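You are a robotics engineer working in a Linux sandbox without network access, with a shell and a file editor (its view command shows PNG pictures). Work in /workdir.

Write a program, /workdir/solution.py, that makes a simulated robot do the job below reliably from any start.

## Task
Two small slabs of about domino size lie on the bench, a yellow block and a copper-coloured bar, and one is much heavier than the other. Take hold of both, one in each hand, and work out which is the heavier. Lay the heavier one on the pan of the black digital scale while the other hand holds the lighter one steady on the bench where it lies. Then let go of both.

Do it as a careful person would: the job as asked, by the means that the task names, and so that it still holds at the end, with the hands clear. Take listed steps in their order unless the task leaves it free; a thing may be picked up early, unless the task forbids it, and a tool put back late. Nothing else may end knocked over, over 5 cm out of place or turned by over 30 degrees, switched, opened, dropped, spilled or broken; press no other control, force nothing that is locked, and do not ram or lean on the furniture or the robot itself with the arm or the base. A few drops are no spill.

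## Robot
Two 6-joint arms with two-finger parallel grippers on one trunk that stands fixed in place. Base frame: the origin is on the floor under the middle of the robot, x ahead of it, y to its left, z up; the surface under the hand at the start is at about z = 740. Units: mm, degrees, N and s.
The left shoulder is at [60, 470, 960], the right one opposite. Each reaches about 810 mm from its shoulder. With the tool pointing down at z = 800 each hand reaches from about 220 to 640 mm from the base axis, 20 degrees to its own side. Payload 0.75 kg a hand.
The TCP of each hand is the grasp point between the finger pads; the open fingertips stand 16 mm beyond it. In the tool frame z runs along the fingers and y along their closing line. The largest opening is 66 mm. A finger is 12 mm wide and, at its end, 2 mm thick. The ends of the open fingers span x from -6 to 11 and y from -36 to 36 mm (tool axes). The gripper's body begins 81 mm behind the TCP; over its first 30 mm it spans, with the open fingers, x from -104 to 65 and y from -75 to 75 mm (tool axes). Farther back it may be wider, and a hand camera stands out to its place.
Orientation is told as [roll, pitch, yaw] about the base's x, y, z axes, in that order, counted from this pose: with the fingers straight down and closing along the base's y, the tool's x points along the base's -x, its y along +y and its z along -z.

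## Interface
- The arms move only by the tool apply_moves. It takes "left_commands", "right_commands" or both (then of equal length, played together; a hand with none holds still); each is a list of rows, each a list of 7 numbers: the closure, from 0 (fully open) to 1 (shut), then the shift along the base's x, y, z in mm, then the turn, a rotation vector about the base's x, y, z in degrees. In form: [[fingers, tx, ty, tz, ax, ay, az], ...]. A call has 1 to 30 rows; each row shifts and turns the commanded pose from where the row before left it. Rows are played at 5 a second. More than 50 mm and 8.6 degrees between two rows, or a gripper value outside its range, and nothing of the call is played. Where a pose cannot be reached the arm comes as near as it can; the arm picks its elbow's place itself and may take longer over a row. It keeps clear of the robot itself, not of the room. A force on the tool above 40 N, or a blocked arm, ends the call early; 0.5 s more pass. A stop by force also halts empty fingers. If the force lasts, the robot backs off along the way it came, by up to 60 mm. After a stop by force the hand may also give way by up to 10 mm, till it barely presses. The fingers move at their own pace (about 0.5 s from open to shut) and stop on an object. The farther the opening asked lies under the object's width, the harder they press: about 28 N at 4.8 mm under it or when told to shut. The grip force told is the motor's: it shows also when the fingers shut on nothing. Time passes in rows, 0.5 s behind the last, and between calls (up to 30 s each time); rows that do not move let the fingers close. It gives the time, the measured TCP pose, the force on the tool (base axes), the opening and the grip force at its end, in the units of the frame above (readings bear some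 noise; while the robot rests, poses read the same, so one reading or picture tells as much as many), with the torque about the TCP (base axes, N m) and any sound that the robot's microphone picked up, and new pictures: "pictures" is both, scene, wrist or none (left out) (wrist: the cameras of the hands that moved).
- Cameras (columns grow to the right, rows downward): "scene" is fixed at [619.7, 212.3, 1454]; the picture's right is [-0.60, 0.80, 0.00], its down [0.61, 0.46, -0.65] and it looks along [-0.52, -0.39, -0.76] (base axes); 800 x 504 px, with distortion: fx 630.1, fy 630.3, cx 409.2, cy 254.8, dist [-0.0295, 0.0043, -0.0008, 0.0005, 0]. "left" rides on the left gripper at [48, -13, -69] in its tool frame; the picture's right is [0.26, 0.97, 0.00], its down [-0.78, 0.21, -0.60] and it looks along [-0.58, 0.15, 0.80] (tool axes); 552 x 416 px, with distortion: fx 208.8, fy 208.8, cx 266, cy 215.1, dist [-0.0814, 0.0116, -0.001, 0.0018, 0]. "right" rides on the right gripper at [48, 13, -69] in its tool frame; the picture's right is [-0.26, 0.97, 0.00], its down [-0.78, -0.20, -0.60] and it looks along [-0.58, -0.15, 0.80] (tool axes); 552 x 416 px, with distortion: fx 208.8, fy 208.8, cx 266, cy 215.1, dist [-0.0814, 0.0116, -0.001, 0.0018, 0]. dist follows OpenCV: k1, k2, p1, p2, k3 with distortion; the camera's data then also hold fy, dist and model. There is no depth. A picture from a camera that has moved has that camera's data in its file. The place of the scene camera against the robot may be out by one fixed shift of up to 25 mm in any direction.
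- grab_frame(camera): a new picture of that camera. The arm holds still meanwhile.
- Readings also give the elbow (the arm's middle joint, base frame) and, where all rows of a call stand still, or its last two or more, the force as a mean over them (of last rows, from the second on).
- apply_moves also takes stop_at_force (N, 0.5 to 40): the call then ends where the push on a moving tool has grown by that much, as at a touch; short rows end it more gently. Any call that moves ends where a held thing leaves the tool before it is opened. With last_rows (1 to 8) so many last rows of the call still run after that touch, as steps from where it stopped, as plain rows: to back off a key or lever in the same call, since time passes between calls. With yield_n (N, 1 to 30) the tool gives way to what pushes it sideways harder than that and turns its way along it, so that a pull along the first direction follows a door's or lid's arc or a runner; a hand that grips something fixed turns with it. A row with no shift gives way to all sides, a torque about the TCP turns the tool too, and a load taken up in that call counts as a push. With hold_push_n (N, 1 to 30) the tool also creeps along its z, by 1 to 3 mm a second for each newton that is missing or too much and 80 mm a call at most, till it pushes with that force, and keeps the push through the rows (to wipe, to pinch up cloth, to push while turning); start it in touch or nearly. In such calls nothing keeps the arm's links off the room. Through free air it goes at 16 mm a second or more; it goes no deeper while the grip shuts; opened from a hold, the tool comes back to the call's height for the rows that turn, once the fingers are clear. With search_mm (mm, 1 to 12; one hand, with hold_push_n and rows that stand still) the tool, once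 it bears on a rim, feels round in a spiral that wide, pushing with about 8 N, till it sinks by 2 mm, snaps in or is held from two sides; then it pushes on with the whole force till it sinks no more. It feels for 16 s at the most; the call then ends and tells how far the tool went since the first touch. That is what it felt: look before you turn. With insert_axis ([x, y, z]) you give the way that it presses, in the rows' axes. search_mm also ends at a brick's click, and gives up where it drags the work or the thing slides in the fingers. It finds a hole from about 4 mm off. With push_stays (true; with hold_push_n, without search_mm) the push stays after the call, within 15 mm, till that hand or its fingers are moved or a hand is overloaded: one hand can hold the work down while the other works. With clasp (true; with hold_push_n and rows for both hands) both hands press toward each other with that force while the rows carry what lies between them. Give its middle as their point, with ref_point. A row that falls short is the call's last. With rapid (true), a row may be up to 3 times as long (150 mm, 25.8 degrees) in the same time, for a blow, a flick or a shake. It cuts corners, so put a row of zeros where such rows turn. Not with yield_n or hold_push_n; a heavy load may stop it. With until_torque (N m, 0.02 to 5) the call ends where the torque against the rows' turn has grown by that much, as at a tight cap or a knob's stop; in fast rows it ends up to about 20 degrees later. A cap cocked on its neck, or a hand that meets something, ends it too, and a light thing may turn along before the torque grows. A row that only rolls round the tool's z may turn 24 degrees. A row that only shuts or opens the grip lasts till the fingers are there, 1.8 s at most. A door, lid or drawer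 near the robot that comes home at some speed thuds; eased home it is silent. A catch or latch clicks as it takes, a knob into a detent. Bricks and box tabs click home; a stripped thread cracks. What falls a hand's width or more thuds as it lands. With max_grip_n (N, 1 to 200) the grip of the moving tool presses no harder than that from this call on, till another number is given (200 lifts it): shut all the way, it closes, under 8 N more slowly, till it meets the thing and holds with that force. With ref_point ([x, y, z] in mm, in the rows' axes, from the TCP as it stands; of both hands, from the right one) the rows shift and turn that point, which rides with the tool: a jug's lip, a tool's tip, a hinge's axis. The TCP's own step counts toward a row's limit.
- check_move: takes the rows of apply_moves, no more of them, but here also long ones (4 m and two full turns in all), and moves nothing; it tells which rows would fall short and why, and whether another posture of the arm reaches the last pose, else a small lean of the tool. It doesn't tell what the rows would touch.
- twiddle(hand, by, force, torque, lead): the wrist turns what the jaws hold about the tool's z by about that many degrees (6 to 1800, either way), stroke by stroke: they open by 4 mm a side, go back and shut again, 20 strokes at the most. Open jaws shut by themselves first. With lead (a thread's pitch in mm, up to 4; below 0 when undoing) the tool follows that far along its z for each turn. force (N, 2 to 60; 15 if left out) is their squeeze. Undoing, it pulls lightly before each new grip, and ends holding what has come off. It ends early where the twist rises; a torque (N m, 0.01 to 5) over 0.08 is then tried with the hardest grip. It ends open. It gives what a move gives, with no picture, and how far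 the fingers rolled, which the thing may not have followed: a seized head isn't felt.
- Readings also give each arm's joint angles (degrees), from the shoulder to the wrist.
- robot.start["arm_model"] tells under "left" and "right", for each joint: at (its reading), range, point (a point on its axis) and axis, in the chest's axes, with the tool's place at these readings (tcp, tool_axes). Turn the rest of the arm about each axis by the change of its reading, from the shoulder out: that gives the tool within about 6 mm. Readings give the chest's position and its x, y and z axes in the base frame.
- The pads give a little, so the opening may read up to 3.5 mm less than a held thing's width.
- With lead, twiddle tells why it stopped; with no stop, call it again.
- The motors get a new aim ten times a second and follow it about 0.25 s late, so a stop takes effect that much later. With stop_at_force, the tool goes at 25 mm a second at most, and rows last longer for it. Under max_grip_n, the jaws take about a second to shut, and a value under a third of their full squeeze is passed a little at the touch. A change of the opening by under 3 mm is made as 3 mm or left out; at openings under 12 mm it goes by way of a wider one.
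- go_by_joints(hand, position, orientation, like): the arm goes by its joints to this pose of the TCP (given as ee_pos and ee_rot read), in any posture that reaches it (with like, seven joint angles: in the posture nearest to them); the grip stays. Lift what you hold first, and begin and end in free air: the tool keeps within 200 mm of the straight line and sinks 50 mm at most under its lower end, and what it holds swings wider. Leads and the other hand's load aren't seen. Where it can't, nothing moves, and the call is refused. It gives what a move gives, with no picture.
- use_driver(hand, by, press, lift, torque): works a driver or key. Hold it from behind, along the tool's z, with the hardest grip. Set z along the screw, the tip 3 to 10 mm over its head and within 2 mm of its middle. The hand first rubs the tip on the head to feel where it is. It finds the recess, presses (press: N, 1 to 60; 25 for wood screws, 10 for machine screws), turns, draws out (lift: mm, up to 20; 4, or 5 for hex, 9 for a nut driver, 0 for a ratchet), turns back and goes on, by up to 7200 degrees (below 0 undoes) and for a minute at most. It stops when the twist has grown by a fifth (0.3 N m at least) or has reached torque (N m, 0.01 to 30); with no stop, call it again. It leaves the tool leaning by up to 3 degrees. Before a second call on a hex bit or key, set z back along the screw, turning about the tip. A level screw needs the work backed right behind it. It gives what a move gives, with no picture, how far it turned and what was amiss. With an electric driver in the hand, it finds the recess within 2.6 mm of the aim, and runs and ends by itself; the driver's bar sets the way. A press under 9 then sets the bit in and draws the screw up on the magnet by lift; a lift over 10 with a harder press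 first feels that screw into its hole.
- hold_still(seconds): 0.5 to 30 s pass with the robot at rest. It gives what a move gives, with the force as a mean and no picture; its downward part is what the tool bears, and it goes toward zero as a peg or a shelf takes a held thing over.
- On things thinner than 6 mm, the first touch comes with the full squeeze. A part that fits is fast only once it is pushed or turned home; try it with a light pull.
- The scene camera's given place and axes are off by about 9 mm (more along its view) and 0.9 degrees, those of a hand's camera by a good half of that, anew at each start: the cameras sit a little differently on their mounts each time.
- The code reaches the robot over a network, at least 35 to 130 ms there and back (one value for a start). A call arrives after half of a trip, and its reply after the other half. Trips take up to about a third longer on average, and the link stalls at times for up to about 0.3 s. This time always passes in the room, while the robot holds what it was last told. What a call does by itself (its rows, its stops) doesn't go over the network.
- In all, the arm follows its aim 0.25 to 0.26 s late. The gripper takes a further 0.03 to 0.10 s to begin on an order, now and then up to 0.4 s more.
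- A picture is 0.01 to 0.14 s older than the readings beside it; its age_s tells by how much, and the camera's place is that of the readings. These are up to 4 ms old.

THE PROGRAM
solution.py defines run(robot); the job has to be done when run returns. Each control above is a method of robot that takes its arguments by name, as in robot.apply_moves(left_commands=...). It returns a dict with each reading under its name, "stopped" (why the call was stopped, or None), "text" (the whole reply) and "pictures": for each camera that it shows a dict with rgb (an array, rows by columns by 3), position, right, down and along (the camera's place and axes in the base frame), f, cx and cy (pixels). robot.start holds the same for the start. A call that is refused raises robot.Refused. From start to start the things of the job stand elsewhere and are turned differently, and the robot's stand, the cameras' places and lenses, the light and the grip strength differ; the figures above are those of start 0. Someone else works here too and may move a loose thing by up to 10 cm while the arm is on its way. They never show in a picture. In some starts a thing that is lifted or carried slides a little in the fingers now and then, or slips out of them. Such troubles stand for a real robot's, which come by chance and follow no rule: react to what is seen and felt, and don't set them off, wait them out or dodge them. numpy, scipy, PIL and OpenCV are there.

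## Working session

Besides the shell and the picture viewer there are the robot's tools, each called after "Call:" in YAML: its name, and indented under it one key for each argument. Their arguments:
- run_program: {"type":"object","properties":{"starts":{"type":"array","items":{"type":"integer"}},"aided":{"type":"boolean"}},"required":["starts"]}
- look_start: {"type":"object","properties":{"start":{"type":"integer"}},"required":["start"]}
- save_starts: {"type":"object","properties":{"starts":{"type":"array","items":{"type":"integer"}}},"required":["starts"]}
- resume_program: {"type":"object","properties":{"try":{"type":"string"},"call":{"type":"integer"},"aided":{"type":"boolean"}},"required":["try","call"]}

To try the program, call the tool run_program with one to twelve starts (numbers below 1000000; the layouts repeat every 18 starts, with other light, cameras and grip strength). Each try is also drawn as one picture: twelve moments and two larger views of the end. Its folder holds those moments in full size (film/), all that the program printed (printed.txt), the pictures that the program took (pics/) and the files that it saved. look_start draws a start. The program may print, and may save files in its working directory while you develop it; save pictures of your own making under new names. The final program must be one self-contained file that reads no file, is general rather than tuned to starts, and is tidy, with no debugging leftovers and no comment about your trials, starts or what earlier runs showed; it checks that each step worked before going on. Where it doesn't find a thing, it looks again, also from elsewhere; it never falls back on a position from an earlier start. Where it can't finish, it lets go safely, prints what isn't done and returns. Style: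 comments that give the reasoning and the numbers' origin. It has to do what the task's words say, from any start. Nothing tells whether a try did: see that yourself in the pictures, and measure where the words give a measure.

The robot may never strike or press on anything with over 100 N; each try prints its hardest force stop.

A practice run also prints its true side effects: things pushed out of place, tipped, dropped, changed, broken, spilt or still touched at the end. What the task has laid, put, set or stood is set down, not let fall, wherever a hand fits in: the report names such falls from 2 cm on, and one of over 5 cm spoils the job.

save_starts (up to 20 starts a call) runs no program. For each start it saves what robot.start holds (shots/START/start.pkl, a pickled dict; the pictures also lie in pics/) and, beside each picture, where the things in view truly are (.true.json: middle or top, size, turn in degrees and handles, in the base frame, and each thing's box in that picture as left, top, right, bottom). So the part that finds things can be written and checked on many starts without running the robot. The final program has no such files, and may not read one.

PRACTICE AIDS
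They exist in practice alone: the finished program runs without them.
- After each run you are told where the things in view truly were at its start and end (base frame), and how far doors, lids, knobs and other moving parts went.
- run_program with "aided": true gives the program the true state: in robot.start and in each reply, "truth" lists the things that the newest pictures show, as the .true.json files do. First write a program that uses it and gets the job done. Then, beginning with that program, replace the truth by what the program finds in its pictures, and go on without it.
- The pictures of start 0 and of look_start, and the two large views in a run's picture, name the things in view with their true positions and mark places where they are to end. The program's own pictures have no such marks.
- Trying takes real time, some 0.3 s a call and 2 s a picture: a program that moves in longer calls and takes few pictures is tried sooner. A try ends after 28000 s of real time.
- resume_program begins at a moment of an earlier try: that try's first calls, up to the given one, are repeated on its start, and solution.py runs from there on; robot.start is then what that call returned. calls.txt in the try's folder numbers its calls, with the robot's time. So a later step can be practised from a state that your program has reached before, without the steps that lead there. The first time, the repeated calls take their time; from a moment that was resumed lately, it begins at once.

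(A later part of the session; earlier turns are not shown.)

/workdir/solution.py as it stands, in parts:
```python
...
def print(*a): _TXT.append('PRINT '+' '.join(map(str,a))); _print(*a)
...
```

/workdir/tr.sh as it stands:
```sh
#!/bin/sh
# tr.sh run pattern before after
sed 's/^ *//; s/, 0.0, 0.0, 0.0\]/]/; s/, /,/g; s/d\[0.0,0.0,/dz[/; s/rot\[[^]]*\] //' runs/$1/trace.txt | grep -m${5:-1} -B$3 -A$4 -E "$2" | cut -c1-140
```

```bash
cd /workdir && cat summ.py && cat src/z_trace.py && python summ.py '010*' -h
```

```text
import sys,glob,re
for d in sorted(sum([glob.glob('runs/'+a) for a in sys.argv[1:]],[])):
    out=[];z=None;maxF=0;hf=[]
    for l in open(d+'/trace.txt'):
        l=l.strip()
        m=re.search(r'tip\[([^]]*)\].*F\[([^]]*)\] gap([\d.]+)',l)
        if m: z=float(m[1].split(',')[2]);F=float(m[2].split(',')[2]);maxF=max(maxF,F);continue
        if l.startswith('heft'): hf.append(l[6]+l.split('= ')[1]);continue
        if l.startswith('plan_grip'):
            v=[float(x) for x in re.findall(r'-?[\d.]+',l.split('=')[1])];out.append('%s(%d,%d y%d p%d w%d)'%(l[11:14],v[0],v[1],v[3],v[4],v[5]))
        elif l.startswith('sink_to') and 'True' in l: out.append('%s%.1f/%dN'%(l[8],z,F))
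        elif l.startswith('PRINT') and True: out.append('<'+l[6:60]+'>')
        elif l.startswith('find') and l.endswith('None'): out.append('miss:'+l[5:10]+('' if '[' in l else 'S')+('@%d'%z if z and '[' in l else ''))
    print(d[5:].replace('_start',':'),' '.join(out),'maxF',maxF)
    if '-h' in sys.argv: print('    ',' '.join(hf))


# ---- development trace (not part of the final program)
import pickle as _pk, traceback as _tb
_LOG=[]; _TXT=[]
def _f(x):
    if isinstance(x,(Hand,)): return x.side[0].upper()
    if isinstance(x,(Slab,Scale)): return x.name.split()[-1]
    if isinstance(x,View): return 'v'
    if isinstance(x,np.ndarray): return str(np.round(x,1).tolist())
    if isinstance(x,(float,np.floating)): return '%.2f'%x
    if isinstance(x,(tuple,list)): return '('+','.join(map(_f,x))+')'
    if isinstance(x,Job): return ''
    return str(x)[:40]
class _Proxy:
    def __init__(s,r): s._r=r; s.start=r.start; s.Refused=r.Refused; s.n=0; s.t=0
    def __getattr__(s,k):
        def call(**kw):
            rep=getattr(s._r,k)(**kw); s.n+=1; s.t=rep.get('time_s',s.t)
            _LOG.append((k,kw,{a:b for a,b in rep.items() if a not in('text','pictures')},{c:{a:b for a,b in p.items() if a!='rgb'} for c,p in rep.get('pictures',{}).items()}))
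            if k=='apply_moves':
                for h in('left','right'):
                    if h+'_commands' in kw:
                        c=np.array(kw[h+'_commands']); R=Rotation.from_euler('xyz',rep[h+'_ee_rot'],degrees=True).as_matrix()*[-1,1,-1]
                        _TXT.append('      #%d t%.1f %s n%d g%.2f d%s -> tip%s rot%s F%s gap%.1f %s'%(s.n,s.t,h[0],len(c),c[0,0],_f(c[:,1:].sum(0)),_f(rep[h+'_ee_pos']+R@TIP),rep[h+'_ee_rot'],rep[h+'_contact_force'],rep[h+'_finger_gap'],rep['stopped'] or ''))
            else: _TXT.append('      #%d t%.1f %s %s'%(s.n,s.t,k,kw))
            return rep
        return call
def _wrap(cls,name):
    fn=getattr(cls,name)
    def w(*a,**k):
        r=fn(*a,**k); _TXT.append('  %s(%s) = %s'%(name,','.join(map(_f,a)),_f(r))); return r
    setattr(cls,name,w)
for _c,_ns in((Slab,['find']),(Scale,['find']),(Hand,['go','sink_to','ease_off']),(Job,['plan_grip','heft','take','lay','search','release','follow_scale'])):
    for _n in _ns: _wrap(_c,_n)
_print=print
def print(*a): _TXT.append('PRINT '+' '.join(map(str,a))); _print(*a)
_run=run
def run(robot):
    p=_Proxy(robot)
    try: _run(p)
    except Exception: print(_tb.format_exc())
    finally:
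        _print('calls',p.n,'t',p.t)
        open('trace.txt','w').write('\n'.join(_TXT)); _pk.dump(_LOG,open('calls.pkl','wb'))
010:207 bar(331,-80 y-33 p30 w14) R741.5/12N blo(463,221 y45 p0 w24) L740.0/12N <copper bar: the right hand lost what it held> bar(330,-82 y-34 p30 w14) R741.6/11N <hefted: copper bar 0.74 N, yellow block 0.09 N> L741.7/13N miss:scale@775 R766.9/12N <done: the copper bar lies on the scale> maxF 13.1
     R-8.57 R-8.31 R-8.69 L-8.92 L-8.73 L-8.87 R-9.31 L-8.69 R-8.73 R-8.57 R-8.81 R-9.39 L-9.17
010:209 bar(325,-132 y38 p15 w14) R743.2/18N blo(479,272 y-79 p5 w24) L740.7/12N <copper bar: the right hand lost what it held> bar(320,-137 y35 p15 w14) R743.2/20N <hefted: copper bar 0.80 N, yellow block 0.25 N> L741.6/12N miss:scale@777 R764.2/11N <done: the copper bar lies on the scale> maxF 20.2
     R-10.30 R-10.43 R-10.60 L-8.58 L-8.75 L-8.58 R-10.54 R-10.44 R-10.33 R-11.22 L-8.89 R-11.26 L-8.89
010:216 miss:scaleS miss:scaleS miss:scale@917 miss:scale@904 bar(276,-335 y15 p0 w14) R739.7/19N blo(350,68 y41 p0 w24) L740.2/14N <hefted: copper bar 0.63 N, yellow block 0.06 N> L741.2/14N R759.0/11N <done: the copper bar lies on the scale> maxF 19.4
     R-11.76 R-11.67 R-11.63 L-8.95 L-9.03 L-8.93 R-12.33 L-9.01 R-11.48 L-9.03 R-12.32 L-9.33
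010:218 bar(403,-221 y-1 p5 w14) R741.4/13N blo(313,173 y-112 p0 w24) L740.2/15N <hefted: copper bar 0.61 N, yellow block 0.19 N> L741.5/14N miss:scale@775 R760.5/13N <done: the copper bar lies on the scale> maxF 15.9
     R-9.79 R-9.63 R-9.67 L-8.61 L-8.75 L-8.75 R-10.34 L-8.81 R-10.28 L-8.97
010:222 bar(364,-219 y86 p10 w14) R737.9/14N blo(296,245 y-82 p0 w24) L740.5/14N L748.0/12N <yellow block: it has slid down in the fingers> L746.7/17N blo(293,178 y-83 p0 w24) L740.7/14N <hefted: copper bar 0.55 N, yellow block 0.05 N> L741.8/13N <copper bar: the right hand lost what it held> miss:bar,v@912 bar(404,-192 y78 p10 w14) R737.4/13N R758.1/11N <done: the copper bar lies on the scale> maxF 17.6
     R-9.79 R-9.61 R-9.74 L-9.07 L-9.03 L-9.06 R-10.17 L-9.30 L-9.23 L-9.07 L-9.40 R-10.35 L-9.10
010:224 miss:scaleS miss:scaleS miss:scale@903 bar(291,-217 y50 p5 w14) miss:bar,v@768 <copper bar: it is no longer seen where it lay> miss:scale@903 bar(237,-180 y151 p30 w50) R744.8/12N blo(303,173 y-34 p0 w24) L739.7/16N <hefted: copper bar 0.67 N, yellow block 0.31 N> L740.6/11N R767.2/15N <done: the copper bar lies on the scale> maxF 16.6
     R-9.46 R-9.24 R-9.29 L-8.79 L-8.85 L-8.86 R-10.03 L-9.14 R-9.92 L-9.15 R-10.00 L-8.93
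010:226 bar(407,-286 y26 p10 w14) R741.3/14N blo(296,121 y16 p0 w24) L741.1/13N <copper bar: the right hand lost what it held> bar(403,-289 y26 p10 w14) R741.3/16N <hefted: copper bar 0.60 N, yellow block 0.17 N> L741.8/14N miss:scale@775 R758.9/11N <done: the copper bar lies on the scale> maxF 16.6
     R-10.10 R-10.00 R-10.12 L-8.90 L-8.71 L-8.95 R-10.06 R-10.17 R-9.94 R-10.61 L-8.89 R-10.71 L-9.15
010:228 bar(288,-247 y77 p0 w14) R739.9/15N blo(372,58 y75 p0 w24) L741.7/11N <hefted: copper bar 0.97 N, yellow block -0.23 N> L743.8/13N R760.3/12N <done: the copper bar lies on the scale> maxF 15.6
     R-10.24 R-9.74 R-10.23 L-8.50 L-8.68 L-8.85 R-11.13 L-8.65 R-10.95 L-8.25
010:230 bar(304,-261 y124 p10 w14) R738.7/23N blo(291,108 y-70 p5 w24) L742.4/11N <hefted: copper bar 0.66 N, yellow block -0.06 N> L744.0/12N miss:scale@772 R759.1/12N <done: the copper bar lies on the scale> maxF 23.8
     R-10.50 R-10.57 R-10.51 L-9.76 L-9.59 L-9.71 R-11.21 L-9.72 R-11.17 L-9.53
010:231 miss:scaleS miss:scaleS bar(397,-268 y-20 p15 w14) R742.7/15N blo(385,112 y-70 p10 w24) L743.4/12N <hefted: copper bar 0.59 N, yellow block 0.22 N> L745.2/12N R759.0/10N <done: the copper bar lies on the scale> maxF 15.4
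     R-10.02 R-9.93 R-9.72 L-8.82 L-8.54 L-8.69 R-10.23 L-8.90 R-10.48 L-8.88 R-10.48 L-8.90
```

```bash
cd /workdir && ls runs | tail -15; for r in 010_start207 010_start209 010_start226; do echo == $r; ./tr.sh $r "lost what" 14 3; done
```

```text
009_start207
009_start209
009_start21
009_start211
009_start214
010_start207
010_start209
010_start216
010_start218
010_start222
010_start224
010_start226
010_start228
010_start230
010_start231
== 010_start207
#163 t157.9 r n1 g1.00 dz[-1.6] -> tip[329.4,-87.8,744.6] F[-0.3,-1.6,4.9] gap13.0 
#164 t158.7 r n1 g1.00 dz[-1.2] -> tip[329.7,-87.3,743.6] F[-1.5,-0.6,4.3] gap13.0 
sink_to(R,743.47) = (False,7.57)
heft(,R) = -9.31
#165 t162.7 l n17 g1.00 dz[30.2] -> tip[454.2,223.6,751.4] F[5.1,-3.2,-7.6] gap24.0 
#166 t163.4 l n1 g1.00 dz[-23.2] -> tip[461.0,219.4,748.3] F[-2.8,0.7,4.7] gap24.0 
#167 t164.2 l n1 g1.00 dz[-1.6] -> tip[460.6,219.6,745.2] F[-4.2,3.0,5.0] gap24.0 
#168 t165.0 l n1 g1.00 dz[-1.6] -> tip[460.8,219.4,744.6] F[-2.4,1.7,5.6] gap24.0 
#169 t165.8 l n1 g1.00 dz[-1.6] -> tip[460.3,219.7,743.5] F[-4.1,3.3,5.4] gap24.0 
#170 t166.7 l n1 g1.00 dz[-1.4] -> tip[460.6,219.4,741.7] F[-2.1,1.5,6.9] gap24.0 
sink_to(L,742.05) = (False,6.20)
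heft(,L) = -8.69
#171 t170.7 r n17 g1.00 dz[26.4] -> tip[327.9,-92.8,754.1] F[5.1,11.8,-9.3] gap13.0 
#172 t172.2 r n1 g1.00 dz[-17.7] -> tip[329.2,-87.9,753.2] F[-2.4,-6.7,0.6] gap0.0 stopped in row 1 (right hand): the held thing left the to
PRINT copper bar: the right hand lost what it held
#173 t173.0 r n1 g1.00 dz[2.0] -> tip[329.0,-88.7,753.2] F[-2.1,-4.8,-1.2] gap0.0 
ease_off(R,0.50) = None
#174 t174.3 r n3 g0.70 dz[0.0] -> tip[329.1,-88.6,753.4] F[-1.3,-3.8,-0.3] gap20.0 
== 010_start209
#144 t131.7 l n1 g0.33 dz[-1.6] -> tip[466.9,275.2,750.2] F[-1.7,1.7,6.0] gap44.1 
#145 t132.4 l n1 g0.33 dz[-1.6] -> tip[467.0,275.2,748.9] F[-2.9,0.4,5.3] gap44.1 
#146 t133.2 l n1 g0.33 dz[-1.6] -> tip[467.1,275.1,747.7] F[-2.1,-0.5,5.0] gap44.1 
#147 t133.9 l n1 g0.33 dz[-1.6] -> tip[467.1,275.2,746.2] F[-2.0,0.3,5.7] gap44.1 
#148 t134.7 l n1 g0.33 dz[-1.6] -> tip[467.1,275.4,744.2] F[-3.0,1.2,5.8] gap44.1 
#149 t135.5 l n1 g0.33 dz[-1.5] -> tip[467.6,275.0,743.2] F[1.5,-1.5,5.6] gap44.1 
#150 t136.2 l n1 g0.33 dz[-0.8] -> tip[467.2,275.1,742.1] F[-0.9,-0.4,5.2] gap44.1 
sink_to(L,742.72) = (False,10.30)
heft(,L) = -8.58
#151 t136.2 grab_frame {'camera': 'left'}
find(block,v,[468.1,275.1,100.6],45.00) = [466.7,274.9,100.1]
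#152 t137.7 l n3 g1.00 dz[0.0] -> tip[467.0,275.2,741.8] F[-0.3,0.5,5.0] gap23.8 
take(,block) = None
#153 t139.7 r n17 g1.00 dz[24.2] -> tip[329.4,-147.7,753.6] F[-3.2,-3.5,-1.1] gap0.0 stopped in row 6 (right hand): the held thing left the 
PRINT copper bar: the right hand lost what it held
ease_off(R,0.50) = None
#154 t141.0 r n3 g0.70 dz[0.0] -> tip[329.3,-147.7,753.6] F[-1.5,-2.0,0.0] gap19.9 
#155 t141.9 r n2 g0.70 dz[30.0] -> tip[326.4,-151.6,773.1] F[0.4,-0.4,-10.2] gap19.9 
== 010_start226
#135 t130.3 l n1 g0.33 dz[-17.3] -> tip[295.7,128.8,752.4] F[-0.4,0.8,5.1] gap43.9 
#136 t131.1 l n1 g0.33 dz[-1.6] -> tip[296.0,128.7,751.2] F[-0.1,0.0,5.2] gap43.9 
#137 t131.9 l n1 g0.33 dz[-1.6] -> tip[295.9,128.8,749.4] F[0.8,0.3,5.4] gap43.9 
#138 t132.7 l n1 g0.33 dz[-1.6] -> tip[295.7,128.9,748.1] F[-0.6,-0.2,4.8] gap43.9 
#139 t133.4 l n1 g0.33 dz[-1.6] -> tip[295.4,129.4,746.0] F[-2.3,3.6,5.4] gap43.9 
#140 t134.2 l n1 g0.33 dz[-1.6] -> tip[295.9,129.0,745.2] F[-0.3,0.6,5.9] gap43.9 
#141 t135.0 l n1 g0.33 dz[-1.6] -> tip[295.9,129.3,742.7] F[-3.4,3.8,5.3] gap43.9 
sink_to(L,743.15) = (False,9.60)
heft(,L) = -8.95
#142 t135.0 grab_frame {'camera': 'left'}
find(block,v,[295.4,129.3,16.8],45.00) = [295.4,129.3,16.9]
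#143 t136.6 l n3 g1.00 dz[0.0] -> tip[296.0,129.5,742.2] F[-4.7,6.7,5.1] gap24.2 
take(,block) = None
#144 t138.4 r n17 g1.00 dz[21.2] -> tip[401.7,-285.4,751.2] F[1.4,0.4,-0.3] gap0.0 stopped in row 5 (right hand): the held thing left the to
PRINT copper bar: the right hand lost what it held
ease_off(R,0.50) = None
#145 t139.7 r n3 g0.70 dz[0.0] -> tip[401.6,-285.4,751.2] F[1.8,1.0,-0.6] gap20.0 
#146 t140.7 r n2 g0.70 dz[30.0] -> tip[396.7,-287.4,770.4] F[-1.3,-0.8,-9.4] gap20.0 
```

```bash
cd /workdir && for d in runs/009* runs/010*; do echo -n "$d: "; grep -E " r n3 g1.00" $d/trace.txt | sed -E 's/.*tip\[([^]]*)\].*rot(\[[^]]*\]).*gap([0-9.]+).*/\1 \2 \3;/' | tr '\n' ' '; echo; done; ./tr.sh 010_start222 "slid down" 16 3; ./tr.sh 010_start222 "lost what" 16 3; grep -n "find(block" runs/010_start222/trace.txt
```

```text
runs/009_start1: 244.5, -234.8, 744.6 [0.6, -25.4, -178.3] 13.0; 267.5, -210.5, 781.8 [-0.6, -25.8, 163.8] 13.0; 295.9, -180.6, 777.3 [-0.1, -25.9, 144.3] 13.0; 324.8, -154.5, 773.3 [0.3, -26.4, 125.9] 13.0; 352.9, -127.7, 773.9 [0.0, -26.3, 107.3] 13.0; 378.2, -98.8, 774.5 [-0.2, -26.1, 89.0] 13.0; 408.1, -71.9, 773.2 [-0.3, -26.5, 70.7] 13.0; 409.9, -35.5, 775.3 [-0.8, -26.7, 70.7] 13.0; 407.1, 2.1, 773.6 [-0.8, -26.6, 70.7] 13.0; 407.4, 39.7, 774.2 [-0.8, -26.5, 70.7] 13.0; 
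runs/009_start202: 308.0, -253.3, 742.5 [0.1, -21.1, 97.6] 12.9; 339.6, -236.0, 784.2 [-1.0, -20.7, 89.9] 12.9; 371.8, -216.5, 774.5 [0.1, -20.5, 82.2] 12.9; 409.4, -194.1, 774.4 [-0.3, -20.3, 74.9] 12.9; 442.5, -173.8, 774.3 [-0.3, -20.1, 67.5] 12.9; 477.0, -151.3, 772.7 [0.0, -20.0, 60.3] 12.9; 480.1, -116.2, 774.9 [0.2, -20.1, 60.1] 12.9; 482.9, -78.4, 773.3 [0.1, -20.1, 60.2] 12.9; 486.4, -41.1, 775.1 [0.1, -20.0, 60.2] 12.9; 
runs/009_start203: 222.9, -264.0, 741.2 [0.3, -35.0, 156.9] 49.0; 254.5, -264.5, 777.7 [0.4, -35.8, 143.1] 49.0; 300.3, -256.4, 779.3 [-0.9, -34.7, 129.5] 49.0; 335.7, -257.8, 774.2 [0.1, -35.7, 115.2] 49.0; 373.7, -255.9, 774.4 [-0.1, -35.0, 101.9] 49.0; 412.9, -253.4, 775.0 [0.1, -35.3, 87.9] 49.0; 412.4, -218.4, 773.3 [0.0, -35.2, 87.7] 49.0; 411.5, -181.7, 775.7 [0.1, -35.3, 87.4] 49.0; 407.9, -143.6, 775.1 [0.1, -35.2, 87.4] 49.0; 
runs/009_start207: 327.2, -90.9, 743.9 [-0.9, -30.3, -31.5] 12.8; 361.8, -83.8, 776.2 [0.4, -29.6, -11.3] 12.8; 402.7, -75.9, 774.8 [0.4, -29.5, 9.2] 12.8; 437.4, -69.4, 780.4 [0.9, -29.9, 29.4] 12.8; 480.4, -56.1, 782.1 [1.0, -31.1, 49.0] 12.8; 481.1, -18.8, 773.5 [1.3, -31.0, 48.6] 12.8; 479.0, 23.8, 774.7 [1.2, -31.0, 48.6] 12.8; 
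runs/009_start209: 336.3, -140.2, 745.4 [-0.1, -14.8, 39.0] 12.9; 351.6, -113.2, 789.6 [0.4, -14.6, 44.4] 12.9; 369.6, -92.3, 773.9 [0.1, -12.4, 49.7] 12.9; 387.3, -65.0, 774.0 [0.0, -12.4, 55.0] 12.9; 392.5, -25.2, 774.6 [0.1, -12.5, 54.9] 12.9; 392.2, 17.1, 774.4 [0.1, -12.4, 54.9] 12.9; 
runs/009_start21: 345.3, -154.8, 746.4 [-0.6, -20.0, 130.7] 12.9; 452.2, -41.5, 775.1 [-0.8, -20.1, 51.6] 12.9; 453.3, -1.4, 773.1 [-0.8, -20.0, 51.7] 12.9; 
runs/009_start211: 466.0, -173.7, 743.5 [0.1, -15.0, -78.1] 12.8; 461.4, -61.2, 781.8 [1.3, -17.4, 49.8] 12.8; 459.7, -18.8, 773.8 [1.2, -17.3, 49.9] 12.8; 
runs/009_start214: 320.3, -112.2, 744.8 [-0.1, -19.7, 29.6] 12.9; 354.1, -90.3, 790.2 [1.0, -19.4, 42.5] 12.9; 387.1, -76.5, 770.7 [0.2, -17.6, 55.4] 12.9; 428.5, -11.5, 772.9 [0.2, -17.5, 68.0] 12.9; 426.7, 31.5, 773.7 [0.2, -17.4, 68.0] 12.9; 
runs/010_start207: 329.0, -88.4, 742.3 [0.0, -30.0, -34.0] 13.0; 324.4, -93.0, 743.2 [0.5, -30.1, -34.7] 12.9; 359.2, -85.0, 777.7 [0.7, -29.2, -13.7] 12.8; 436.7, -67.2, 785.2 [1.1, -30.4, 28.4] 12.8; 478.5, -56.1, 780.3 [0.9, -31.1, 49.1] 12.8; 480.5, -18.2, 775.9 [1.2, -31.1, 48.7] 12.8; 478.5, 22.7, 775.5 [1.1, -31.0, 48.7] 12.8; 
runs/010_start209: 333.4, -142.8, 744.9 [-0.3, -16.2, 37.9] 12.9; 329.5, -146.9, 745.5 [0.1, -16.2, 35.4] 12.9; 356.7, -118.2, 794.1 [0.5, -15.8, 42.1] 12.9; 381.9, -96.9, 774.0 [0.1, -13.9, 48.4] 12.9; 420.1, -27.7, 777.2 [0.3, -13.9, 54.9] 12.9; 418.2, 17.8, 777.3 [0.3, -13.8, 54.9] 12.9; 
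runs/010_start216: 276.6, -339.1, 741.2 [-0.2, 0.0, 16.2] 12.9; 410.0, -175.1, 773.8 [0.2, 1.4, 152.2] 12.9; 409.0, -135.7, 775.3 [0.0, 1.2, 152.1] 12.9; 407.0, -101.1, 774.9 [0.0, 1.2, 152.2] 12.9; 
runs/010_start218: 404.4, -229.3, 742.6 [0.3, -5.6, 0.1] 13.0; 423.9, -178.5, 776.3 [-0.6, -4.1, -59.9] 12.8; 427.6, -138.0, 775.2 [-0.7, -4.2, -59.9] 12.8; 429.2, -102.4, 775.0 [-0.7, -4.2, -59.9] 12.8; 
runs/010_start222: 360.1, -199.0, 739.0 [0.2, -9.7, 86.3] 12.9; 376.8, -174.2, 787.7 [-1.8, -9.8, 80.6] 14.1; 375.8, -175.6, 738.5 [-0.2, -10.3, 80.4] 12.9; 394.0, -147.1, 786.2 [-1.2, -10.4, 74.8] 12.9; 403.3, -123.9, 767.5 [0.0, -8.5, 68.8] 12.9; 403.9, -84.3, 782.3 [0.1, -8.7, 68.7] 12.9; 397.8, -51.7, 768.7 [0.1, -8.6, 68.7] 12.9; 394.2, -12.8, 771.5 [0.1, -8.5, 68.7] 12.9; 
runs/010_start224: 239.9, -186.2, 746.4 [0.1, -30.2, 152.7] 48.8; 276.1, -181.1, 784.2 [0.2, -30.3, 137.7] 48.8; 365.1, -163.3, 779.1 [0.1, -30.2, 107.5] 48.8; 410.6, -154.2, 779.3 [-0.5, -30.2, 92.5] 48.8; 451.8, -146.8, 778.5 [0.1, -30.5, 77.7] 48.8; 455.1, -111.8, 779.0 [-0.3, -30.4, 77.5] 48.8; 454.8, -74.6, 778.4 [-0.1, -30.3, 77.2] 48.8; 453.7, -36.6, 779.5 [-0.1, -30.3, 77.2] 48.8; 
runs/010_start226: 405.9, -282.0, 743.0 [0.3, -10.4, 29.3] 13.1; 400.5, -287.0, 742.9 [0.0, -10.0, 27.9] 13.1; 404.0, -253.3, 790.2 [-0.1, -10.0, 36.9] 13.1; 398.4, -220.8, 773.3 [0.3, -7.8, 46.8] 13.1; 408.5, -184.0, 775.4 [0.1, -8.0, 56.5] 13.1; 409.4, -146.4, 776.0 [0.1, -8.2, 66.2] 13.1; 408.8, -109.3, 774.9 [0.2, -8.3, 66.2] 13.1; 410.6, -73.1, 775.8 [0.2, -8.3, 66.2] 13.1; 411.7, -37.9, 775.6 [0.2, -8.2, 66.3] 13.1; 
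runs/010_start228: 278.6, -243.0, 741.9 [0.4, -0.2, 77.4] 12.9; 309.8, -234.5, 784.7 [-0.8, 0.0, 96.0] 12.9; 338.5, -229.3, 770.6 [0.4, 1.4, 113.8] 12.9; 377.4, -216.0, 774.7 [0.2, 1.0, 133.4] 12.9; 413.2, -203.6, 773.9 [0.1, 1.2, 152.0] 12.9; 415.3, -166.5, 774.7 [0.1, 1.2, 152.1] 12.9; 412.9, -122.5, 773.9 [0.2, 1.2, 152.0] 12.9; 
runs/010_start230: 297.0, -259.2, 740.3 [0.4, -10.1, 124.2] 13.1; 321.4, -235.8, 784.6 [-1.5, -9.6, 115.7] 13.1; 338.2, -210.1, 770.5 [0.4, -9.7, 107.2] 13.1; 369.3, -183.4, 772.6 [0.2, -9.5, 98.9] 13.1; 397.5, -155.9, 772.3 [-0.2, -9.6, 90.4] 13.1; 423.1, -126.6, 773.2 [0.2, -9.5, 82.1] 13.1; 418.2, -86.6, 772.0 [0.1, -9.4, 82.0] 13.1; 414.2, -46.0, 772.7 [0.2, -9.4, 82.1] 13.1; 
runs/010_start231: 398.5, -262.4, 744.6 [-0.6, -16.3, -20.4] 13.1; 420.0, -236.9, 791.8 [1.6, -15.6, -0.5] 13.1; 438.2, -214.0, 774.4 [0.4, -14.6, 19.6] 13.1; 469.3, -182.5, 776.9 [0.3, -14.9, 40.2] 13.1; 492.1, -153.8, 776.1 [0.3, -15.1, 59.9] 13.1; 492.1, -119.8, 775.6 [0.4, -15.2, 59.9] 13.1; 486.6, -82.6, 777.2 [0.4, -15.1, 59.9] 13.1; 484.7, -45.3, 776.6 [0.3, -15.0, 59.9] 13.1; 
#146 t142.8 r n1 g1.00 dz[-15.6] -> tip[360.9,-199.3,747.7] F[-4.3,-2.5,4.8] gap12.9 
#147 t143.6 r n1 g1.00 dz[-1.6] -> tip[361.3,-199.2,745.2] F[-2.4,-2.3,5.6] gap12.9 
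#148 t144.4 r n1 g1.00 dz[-1.6] -> tip[361.9,-198.6,743.9] F[0.1,-0.2,6.0] gap12.9 
#149 t145.2 r n1 g1.00 dz[-1.6] -> tip[361.6,-198.8,742.3] F[-2.2,-1.6,7.2] gap12.9 
#150 t145.9 r n1 g1.00 dz[-1.6] -> tip[361.8,-198.8,740.7] F[0.0,-1.0,5.5] gap12.9 
#151 t146.7 r n1 g1.00 dz[-0.8] -> tip[361.9,-198.6,740.3] F[1.1,1.6,4.4] gap12.9 
#152 t147.5 r n1 g1.00 dz[-0.8] -> tip[361.5,-198.8,739.1] F[-2.6,-2.1,5.7] gap12.9 
sink_to(R,739.87) = (False,8.00)
heft(,R) = -10.17
#153 t151.5 l n17 g1.00 dz[22.6] -> tip[293.0,180.8,751.0] F[3.2,-3.7,-8.8] gap24.0 
#154 t152.3 l n1 g1.00 dz[-14.2] -> tip[296.9,174.4,750.7] F[3.0,-1.5,4.5] gap24.0 
#155 t153.1 l n1 g1.00 dz[-1.6] -> tip[297.4,173.7,750.6] F[1.0,-2.1,6.5] gap24.0 
#156 t153.8 l n1 g1.00 dz[-1.6] -> tip[297.5,173.6,748.4] F[1.7,-1.4,5.3] gap24.0 
#157 t154.6 l n1 g1.00 dz[-1.6] -> tip[297.5,173.6,748.1] F[-2.6,2.6,9.9] gap24.0 
#158 t155.4 l n1 g1.00 dz[-1.6] -> tip[297.8,173.2,748.0] F[-0.2,-0.3,12.3] gap24.0 
sink_to(L,742.51) = (True,6.40)
PRINT yellow block: it has slid down in the fingers
#159 t156.2 l n1 g1.00 dz[-1.6] -> tip[298.0,173.0,747.2] F[-2.9,0.8,12.3] gap24.0 
#160 t157.0 l n1 g1.00 dz[-1.6] -> tip[298.4,172.7,746.9] F[-2.6,1.0,15.0] gap24.0 
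#161 t157.8 l n1 g1.00 dz[-1.6] -> tip[298.6,172.2,746.7] F[-0.2,-0.1,17.6] gap24.0 
heft(,L) = -9.10
PRINT hefted: copper bar 0.55 N,yellow block 0.05 N
#255 t254.1 l n1 g1.00 dz[-1.6] -> tip[296.8,176.8,741.9] F[-4.0,4.5,7.5] gap24.0 
#256 t254.9 l n1 g1.00 dz[-1.6] -> tip[296.8,176.5,741.8] F[-6.4,9.3,10.9] gap24.0 
#257 t255.7 l n1 g1.00 dz[-1.6] -> tip[297.2,176.1,741.8] F[-5.1,5.0,13.9] gap24.0 
sink_to(L,730.00) = (True,4.80)
#258 t256.5 l n1 g1.00 dz[2.0] -> tip[297.3,175.6,741.4] F[-1.9,2.4,11.0] gap24.0 
#259 t257.3 l n1 g1.00 dz[2.0] -> tip[297.4,175.5,741.5] F[-1.2,2.4,6.4] gap24.0 
ease_off(L,9.20) = None
#260 t257.3 grab_frame {'camera': 'scene'}
find(scale,v,[292.0,-6.3,0.0],120) = [292.0,-6.3,-0.8]
follow_scale() = False
#261 t258.5 r n2 g1.00 dz[34.3] -> tip[355.2,-202.9,757.1] F[-1.7,-0.6,-9.8] gap12.9 
#262 t259.3 r n1 g1.00 dz[15.8] -> tip[355.9,-202.7,772.2] F[-1.2,-0.1,-9.7] gap12.9 
#263 t260.5 r n3 g1.00 d[16.6,27.0,0.7,-0.2,-1.9,-6.1] -> tip[376.8,-174.2,787.7] F[-9.6,-9.7,2.9] gap14.1 
#264 t261.4 r n2 g1.00 d[-3.8,-1.6,-14.8] -> tip[377.7,-174.6,786.5] F[-3.1,-3.9,-1.1] gap0.0 stopped in row 1 (right hand): the held thing 
PRINT copper bar: the right hand lost what it held
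#265 t262.8 r n3 g0.70 dz[0.0] -> tip[377.0,-173.8,786.7] F[2.8,3.2,-0.1] gap20.1 
#266 t263.8 r n2 g0.70 dz[30.0] -> tip[373.1,-177.1,804.7] F[-0.4,-0.6,-8.7] gap20.1 
#267 t264.6 r n1 g0.70 dz[12.0] -> tip[373.9,-176.1,816.4] F[-0.5,0.0,-9.2] gap20.1 
14:  find(block,v) = [311.0, 234.5, 95.6]
119:  find(block,v,[311.0, 234.5, 95.6],170) = [296.4, 245.8, 97.1]
125:  find(block,v,[296.4, 245.8, 97.1],45.00) = [297.7, 245.0, 96.9]
129:  find(block,v,[297.7, 245.0, 96.9],45.00) = [298.1, 220.2, 97.9]
134:  find(block,v,[298.1, 220.2, 97.9],45.00) = [296.2, 178.3, 98.3]
168:  find(block,v,[296.2, 178.3, 98.3],45.00) = [296.1, 178.9, 97.5]
199:  find(block,v,[296.1, 178.9, 97.5],45.00) = [296.3, 178.8, 97.7]
239:  find(block,v,[297.8, 173.2, -83.4],170) = [293.0, 178.9, 96.1]
245:  find(block,v,[293.0, 178.9, 96.1],45.00) = [293.6, 176.7, 95.6]
249:  find(block,v,[293.6, 176.7, 95.6],45.00) = [295.7, 176.7, 96.9]
253:  find(block,v,[295.7, 176.7, 96.9],45.00) = [296.3, 177.1, 95.8]
286:  find(block,v,[296.3, 177.1, 95.8],45.00) = [297.4, 176.3, 96.1]
318:  find(block,v,[297.4, 176.3, 96.1],45.00) = [297.3, 176.6, 95.4]
532:  find(block,v,[297.3, 176.6, 95.4],45.00) = [296.3, 175.0, 94.8]
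```

```bash
cd /workdir && ls runs/010_start222 runs/010_start222/film; cat runs/010_start222/printed.txt; ls runs/010_start222/pics | head -80
```

```text
runs/010_start222:
calls.pkl
calls.txt
film
film.png
pics
printed.txt
solution.py
trace.txt

runs/010_start222/film:
00_0s.png
01_19s.png
02_42s.png
03_72s.png
04_95s.png
05_122s.png
06_152s.png
07_188s.png
08_236s.png
09_275s.png
10_311s.png
11_372s.png
yellow block: it has slid down in the fingers
hefted: copper bar 0.55 N, yellow block 0.05 N
copper bar: the right hand lost what it held
done: the copper bar lies on the scale
calls 386 t 372.0
000_left.json
000_left.png
000_right.json
000_right.png
000_scene.json
000_scene.png
003_left.json
003_left.png
010_right.json
010_right.png
011_scene.json
011_scene.png
013_right.json
013_right.png
015_right.json
015_right.png
020_right.json
020_right.png
021_scene.json
021_scene.png
023_right.json
023_right.png
025_right.json
025_right.png
027_right.json
027_right.png
066_right.json
066_right.png
090_right.json
090_right.png
094_left.json
094_left.png
096_left.json
096_left.png
099_left.json
099_left.png
102_left.json
102_left.png
135_left.json
135_left.png
162_left.json
162_left.png
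196_left.json
196_left.png
198_left.json
198_left.png
200_left.json
200_left.png
202_left.json
202_left.png
232_left.json
232_left.png
260_left.json
260_left.png
290_scene.json
290_scene.png
302_right.json
302_right.png
305_right.json
305_right.png
309_right.json
309_right.png
310_scene.json
310_scene.png
312_right.json
312_right.png
313_scene.json
313_scene.png
315_right.json
315_right.png
318_right.json
318_right.png
321_right.json
321_right.png
354_right.json
354_right.png
356_scene.json
356_scene.png
369_scene.json
369_scene.png
```

```bash
cd /workdir && diff runs/009_start207/solution.py runs/010_start207/solution.py; python summ.py '009*' '008*'; cat > /tmp/ff.py <<'E'
import pickle,sys
for r,n in (('010_start207',172),('010_start209',153),('010_start226',144),('010_start222',264)):
    L=pickle.load(open(f'runs/{r}/calls.pkl','rb'))
    print(r)
    for i in range(n-3,n+1):
        k,kw,rep,_=L[i]
        print(i+1,k,rep.get('time_s'),rep.get('right_finger_gap'),rep.get('right_finger_force'),rep.get('stopped'),[ (a,b) for a,b in rep.items() if 'sound' in a])
E
python /tmp/ff.py
```

```text
49c49
< STAND_X, STAND_Z = 175.0, 850.0  # front edge and top of the plate that the arms stand on
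---
> STAND_X, STAND_Z = 170.0, 835.0  # front edge and top of the plate that the arms stand on
410c410
<         self.drag = []      # the force read while sinking freely, which is all friction
---
>         self.drag = []      # the pushes read while sinking freely in this posture
442a443,447
>     @property
>     def friction(self):
>         """What the push reads when the hand sinks through free air: 4 to 8 N, by posture."""
>         return np.median(self.drag[-5:]) if self.drag else 8.0
> 
532a538,539
>             if self.push > 20:  # twice the most that friction gives
>                 raise Setback(f"the {self.side} hand meets something on its way")
538c545
<         self.drag, total = [], 0.0
---
>         total = 0.0
561c568
<             grown = self.push - (np.median(self.drag[-5:]) if self.drag else 12.0)
---
>             grown = self.push - self.friction
563c570
<             if grown > 9 or (still and grown > 4):
---
>             if grown > 11 or (still and grown > 6):
565c572
<             if heights[-2] - heights[-1] > 0.6 * step:
---
>             if heights[-2] - heights[-1] > 0.6 * step and self.push > 3:
600a608
>         self.compared = False
617a626,628
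>                 if slab.hand.closure == 1:  # it was in the hand, and will be found below it
>                     slab.place = slab.hand.pose[[0, 1, 3]]
>                     slab.floor = self.scale.floor_under(slab.place)
745,749c756,758
<         now = self.scale.find(self.scene())
<         if now is None:
<             return False
<         then, self.scale_in_scene = self.scale_in_scene, now
<         if then is None or np.linalg.norm(now[:2] - then[:2]) < 15:
---
>         then = self.scale_in_scene
>         now = None if then is None else self.scale.find(self.scene(), then, 120)
>         if now is None or np.linalg.norm(now[:2] - then[:2]) < 15 or abs(wrap(now[2] - then[2])) > 45:
751a761
>         self.scale_in_scene = now
762c772
<         self.scale.place = self.scale_in_scene = self.scale.find(view)
---
>         self.scale.place = self.scale.find(view)
773d782
<         self.measure_scale(self.heavier.hand)
777,790c786,796
<     def take(self, slab):
<         hand = slab.hand
<         if not self.search(slab, hand):
<             raise Failed(f"the {slab.name} was not found")
<         slab.floor = self.scale.floor_under(slab.place)
<         pose, width = self.plan_grip(slab)
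< 
<         def look_again():
<             place = slab.find(hand.look(), slab.place, CLOSE_BY)
<             if place is None:
<                 raise Setback("it is no longer seen where it lay")
<             slab.place = place
<             pose[:2] = place[:2]
<             pose[3] += wrap(place[2] - pose[3], 90)
---
>     def follow(self, slab):
>         place = slab.find(slab.hand.look(), slab.place, CLOSE_BY)
>         if place is None:
>             raise Setback("it is no longer seen where it lay")
>         slab.place = place
> 
>     def check_between_fingers(self, slab):
>         self.follow(slab)
>         along, across = to_local(slab.hand.pose[[0, 1, 3]], slab.place[:2])
>         if abs(along) > 12 or abs(across) > SPARE_GAP / 2:
>             raise Setback("it does not lie between the fingers")
791a798,800
>     def straddle(self, slab, pose, width):
>         """Bring the open fingers down on both sides of the slab until they feel the surface."""
>         hand = slab.hand
793c802
<         for height, within in ((100, 10), (55, 6), (27, 4)):
---
>         for height, within in ((100, 10), (55, 6), (30, 4)):
796c805,807
<             look_again()
---
>             self.follow(slab)
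>             pose[:2] = slab.place[:2]
>             pose[3] += wrap(slab.place[2] - pose[3], 90)
799,800c810,811
<         pose[2] = slab.floor + 11
<         slab.spoilt_yaws.append(pose[3])
---
>         slab.spoilt_yaws.append(pose[3])  # until the grip has come off
>         pose[2] = slab.floor + 15
802,803c813,814
<         touched, _ = hand.sink_to(slab.floor - 10)
<         if not touched or hand.height > slab.floor + 6:
---
>         # A pitched hand feels the surface up to 10 mm early: by a fingertip's corner and its tilt.
>         if not hand.sink_to(BENCH_Z - 10)[0] or hand.height > slab.floor + 12:
804a816,828
>         slab.floor = self.scale.floor if hand.height > BENCH_Z + 12 else BENCH_Z
> 
>     def take(self, slab):
>         hand = slab.hand
>         if slab is self.heavier:
>             self.measure_scale(hand)
>         if not self.search(slab, hand):
>             raise Failed(f"the {slab.name} was not found")
>         if slab is self.heavier:
>             self.scale_in_scene = self.scale.find(self.scene(), self.scale.place, 100)
>         slab.floor = self.scale.floor_under(slab.place)
>         pose, width = self.plan_grip(slab)
>         self.straddle(slab, pose, width)
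812c836,837
<         if self.to_do[0] != "lay the heavier on the scale":
---
>         self.check_between_fingers(slab)
>         if not self.compared:
813a839
>             self.check_between_fingers(slab)
815,818d840
<         look_again()
<         along, across = to_local(hand.pose[[0, 1, 3]], slab.place[:2])
<         if abs(along) > 10 or abs(across) > SPARE_GAP / 2:
<             raise Setback("it does not lie between the fingers")
867c889,890
<     def compare(self):
---
>     def heft_both(self):
>         """By how many times its own doubt the slab taken for the heavier outweighs the other."""
869c892,894
<         for lifts in range(1, 7):
---
>         for slab in slabs:
>             slab.weights = []
>         for lifts in range(1, 6):
872,875c897,900
<             lead = np.median(slabs[0].weights) - np.median(slabs[1].weights)
<             # A lift's reading scatters by about 0.12 N; each of the two tares is a mean of three.
<             doubt = 0.12 * np.sqrt(2 / lifts + 2 / 3)
<             if lifts >= 2 and lead > 2 * doubt or lifts >= 4 and lead < -3 * doubt:
---
>             # A lift's reading scatters by about 0.15 N; each of the two tares is a mean of three.
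>             doubt = 0.15 * np.sqrt(2 / lifts + 2 / 3)
>             lead = (np.median(slabs[0].weights) - np.median(slabs[1].weights)) / doubt
>             if lifts > 1 and abs(lead) > 2:
877,880c902,914
<         else:
<             print("hefting does not tell the two well apart; the metal is taken to be the heavier")
<         if lead < -3 * doubt:
<             self.lighter, self.heavier = slabs
---
>         print("hefted:", ", ".join(f"{slab.name} {np.median(slab.weights):.2f} N" for slab in slabs))
>         return lead
> 
>     def compare(self):
>         lead = self.heft_both()
>         if lead < 1:  # no clear answer, or a surprising one: make sure with fresh grips and tares
>             for hand in self.hands:
>                 self.let_go(hand)
>             self.take_both()
>             lead = (lead + self.heft_both()) / np.sqrt(2)
>         self.compared = True
>         if lead < -2:
>             self.heavier, self.lighter = self.lighter, self.heavier
882,883c916,917
<         for slab in slabs:
<             print(f"the {slab.name} weighs about {np.median(slab.weights):.2f} N")
---
>         elif lead < 1:
>             print("hefting does not tell the two apart; the metal is taken to be the heavier")
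891c925
<         slab.hand.ease_off(np.median(slab.hand.drag or [6]) + 4)
---
>         slab.hand.ease_off(slab.hand.friction + 4)
903c937
<         height = self.scale.floor + CARRY_CLEARANCE + TIP_CLEARANCE
---
>         height = hand.low + self.scale.floor - slab.floor + CARRY_CLEARANCE
912d945
<             slab.place = None
008:0 bar(275,-336 y17 p0 w14) R739.5/19N blo(353,66 y41 p0 w24) L740.1/11N <the copper bar weighs about 0.81 N> <the yellow block weighs about 0.13 N> L740.2/11N R758.3/8N <done: the copper bar lies on the scale> maxF 19.0
008:7 bar(276,-311 y27 p0 w14) R741.1/18N miss:block@896 miss:blockS blo(392,15 y50 p0 w24) L737.7/9N <the copper bar weighs about 0.60 N> <the yellow block weighs about 0.24 N> L738.5/9N miss:scaleS R761.9/9N <done: the copper bar lies on the scale> maxF 18.9
009:1 bar(244,-230 y182 p25 w14) R743.3/16N blo(247,217 y-133 p25 w24) L740.7/15N L742.9/10N L743.1/14N <the copper bar weighs about 0.52 N> <the yellow block weighs about 0.16 N> L742.8/22N R764.5/10N <done: the copper bar lies on the scale> maxF 22.2
009:202 bar(309,-236 y97 p20 w14) R741.2/18N blo(406,241 y-73 p0 w24) L739.8/14N R744.6/12N R744.2/14N <the copper bar weighs about 0.63 N> <the yellow block weighs about 0.09 N> L740.0/12N R767.8/9N <done: the copper bar lies on the scale> maxF 18.2
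009:203 bar(302,-302 y62 p0 w14) miss:bar,v@793 <copper bar: it is no longer seen where it lay> bar(226,-257 y155 p35 w50) R738.9/19N blo(353,103 y-90 p0 w24) L743.5/11N <the copper bar weighs about 0.89 N> <the yellow block weighs about 0.15 N> L744.2/11N R760.9/10N <done: the copper bar lies on the scale> maxF 19.6
009:207 bar(331,-79 y146 p30 w14) R747.3/10N <copper bar: the fingers did not meet the surface besid> bar(331,-79 y-33 p30 w14) R741.6/9N R750.4/5N blo(462,221 y45 p0 w24) L739.9/11N L744.6/10N <yellow block: it has slid down in the fingers> L744.3/15N blo(462,224 y46 p0 w24) L740.1/11N <the copper bar weighs about 0.75 N> <the yellow block weighs about -0.04 N> L740.4/9N miss:scaleS R767.7/10N <done: the copper bar lies on the scale> maxF 15.2
009:209 bar(326,-132 y37 p15 w14) R743.4/11N blo(479,272 y-79 p5 w24) L740.6/11N <the copper bar weighs about 0.55 N> <the yellow block weighs about -0.07 N> L741.6/10N <copper bar: the pan cannot be reached with this grip> R765.7/9N <the right hand has no way to take the copper bar for t> L741.5/11N maxF 11.8
009:21 bar(365,-88 y-20 p20 w14) miss:bar,v@766 <copper bar: it is no longer seen where it lay> bar(336,-152 y131 p20 w14) R744.6/11N blo(351,309 y-115 p0 w24) L740.1/15N <the copper bar weighs about 0.60 N> <the yellow block weighs about 0.14 N> L741.2/15N R763.0/8N <done: the copper bar lies on the scale> maxF 15.8
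009:211 bar(474,-175 y-77 p15 w14) R741.6/11N blo(438,239 y-38 p5 w24) L741.0/13N L745.6/10N <yellow block: it has slid down in the fingers> L745.4/12N blo(439,238 y-38 p5 w24) L740.8/11N <the copper bar weighs about 0.54 N> <the yellow block weighs about 0.21 N> L742.5/12N miss:scaleS R766.2/12N <done: the copper bar lies on the scale> maxF 13.5
009:214 bar(323,-104 y28 p20 w14) R744.2/14N blo(283,139 y39 p0 w24) L741.2/14N L744.5/12N L744.4/11N <the copper bar weighs about 0.69 N> <the yellow block weighs about 0.03 N> L744.1/17N R765.1/9N <done: the copper bar lies on the scale> maxF 17.8
010_start207
170 apply_moves 166.7 13.0 28.7 None []
171 apply_moves 170.7 13.0 29.0 None []
172 apply_moves 172.2 0.0 22.7 stopped in row 1 (right hand): the held thing left the tool; the commanded pose is now the measured one []
173 apply_moves 173.0 0.0 22.8 None []
010_start209
151 grab_frame None None None None []
152 apply_moves 137.7 12.9 32.9 None []
153 apply_moves 139.7 0.0 25.9 stopped in row 6 (right hand): the held thing left the tool; the commanded pose is now the measured one []
154 apply_moves 141.0 19.9 0.0 None []
010_start226
142 grab_frame None None None None []
143 apply_moves 136.6 13.1 21.0 None []
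144 apply_moves 138.4 0.0 16.5 stopped in row 5 (right hand): the held thing left the tool; the commanded pose is now the measured one []
145 apply_moves 139.7 20.0 0.1 None []
010_start222
262 apply_moves 259.3 12.9 26.1 None []
263 apply_moves 260.5 14.1 0.2 None []
264 apply_moves 261.4 0.0 20.7 stopped in row 1 (right hand): the held thing left the tool; the commanded pose is now the measured one []
265 apply_moves 262.8 20.1 0.1 None []
```

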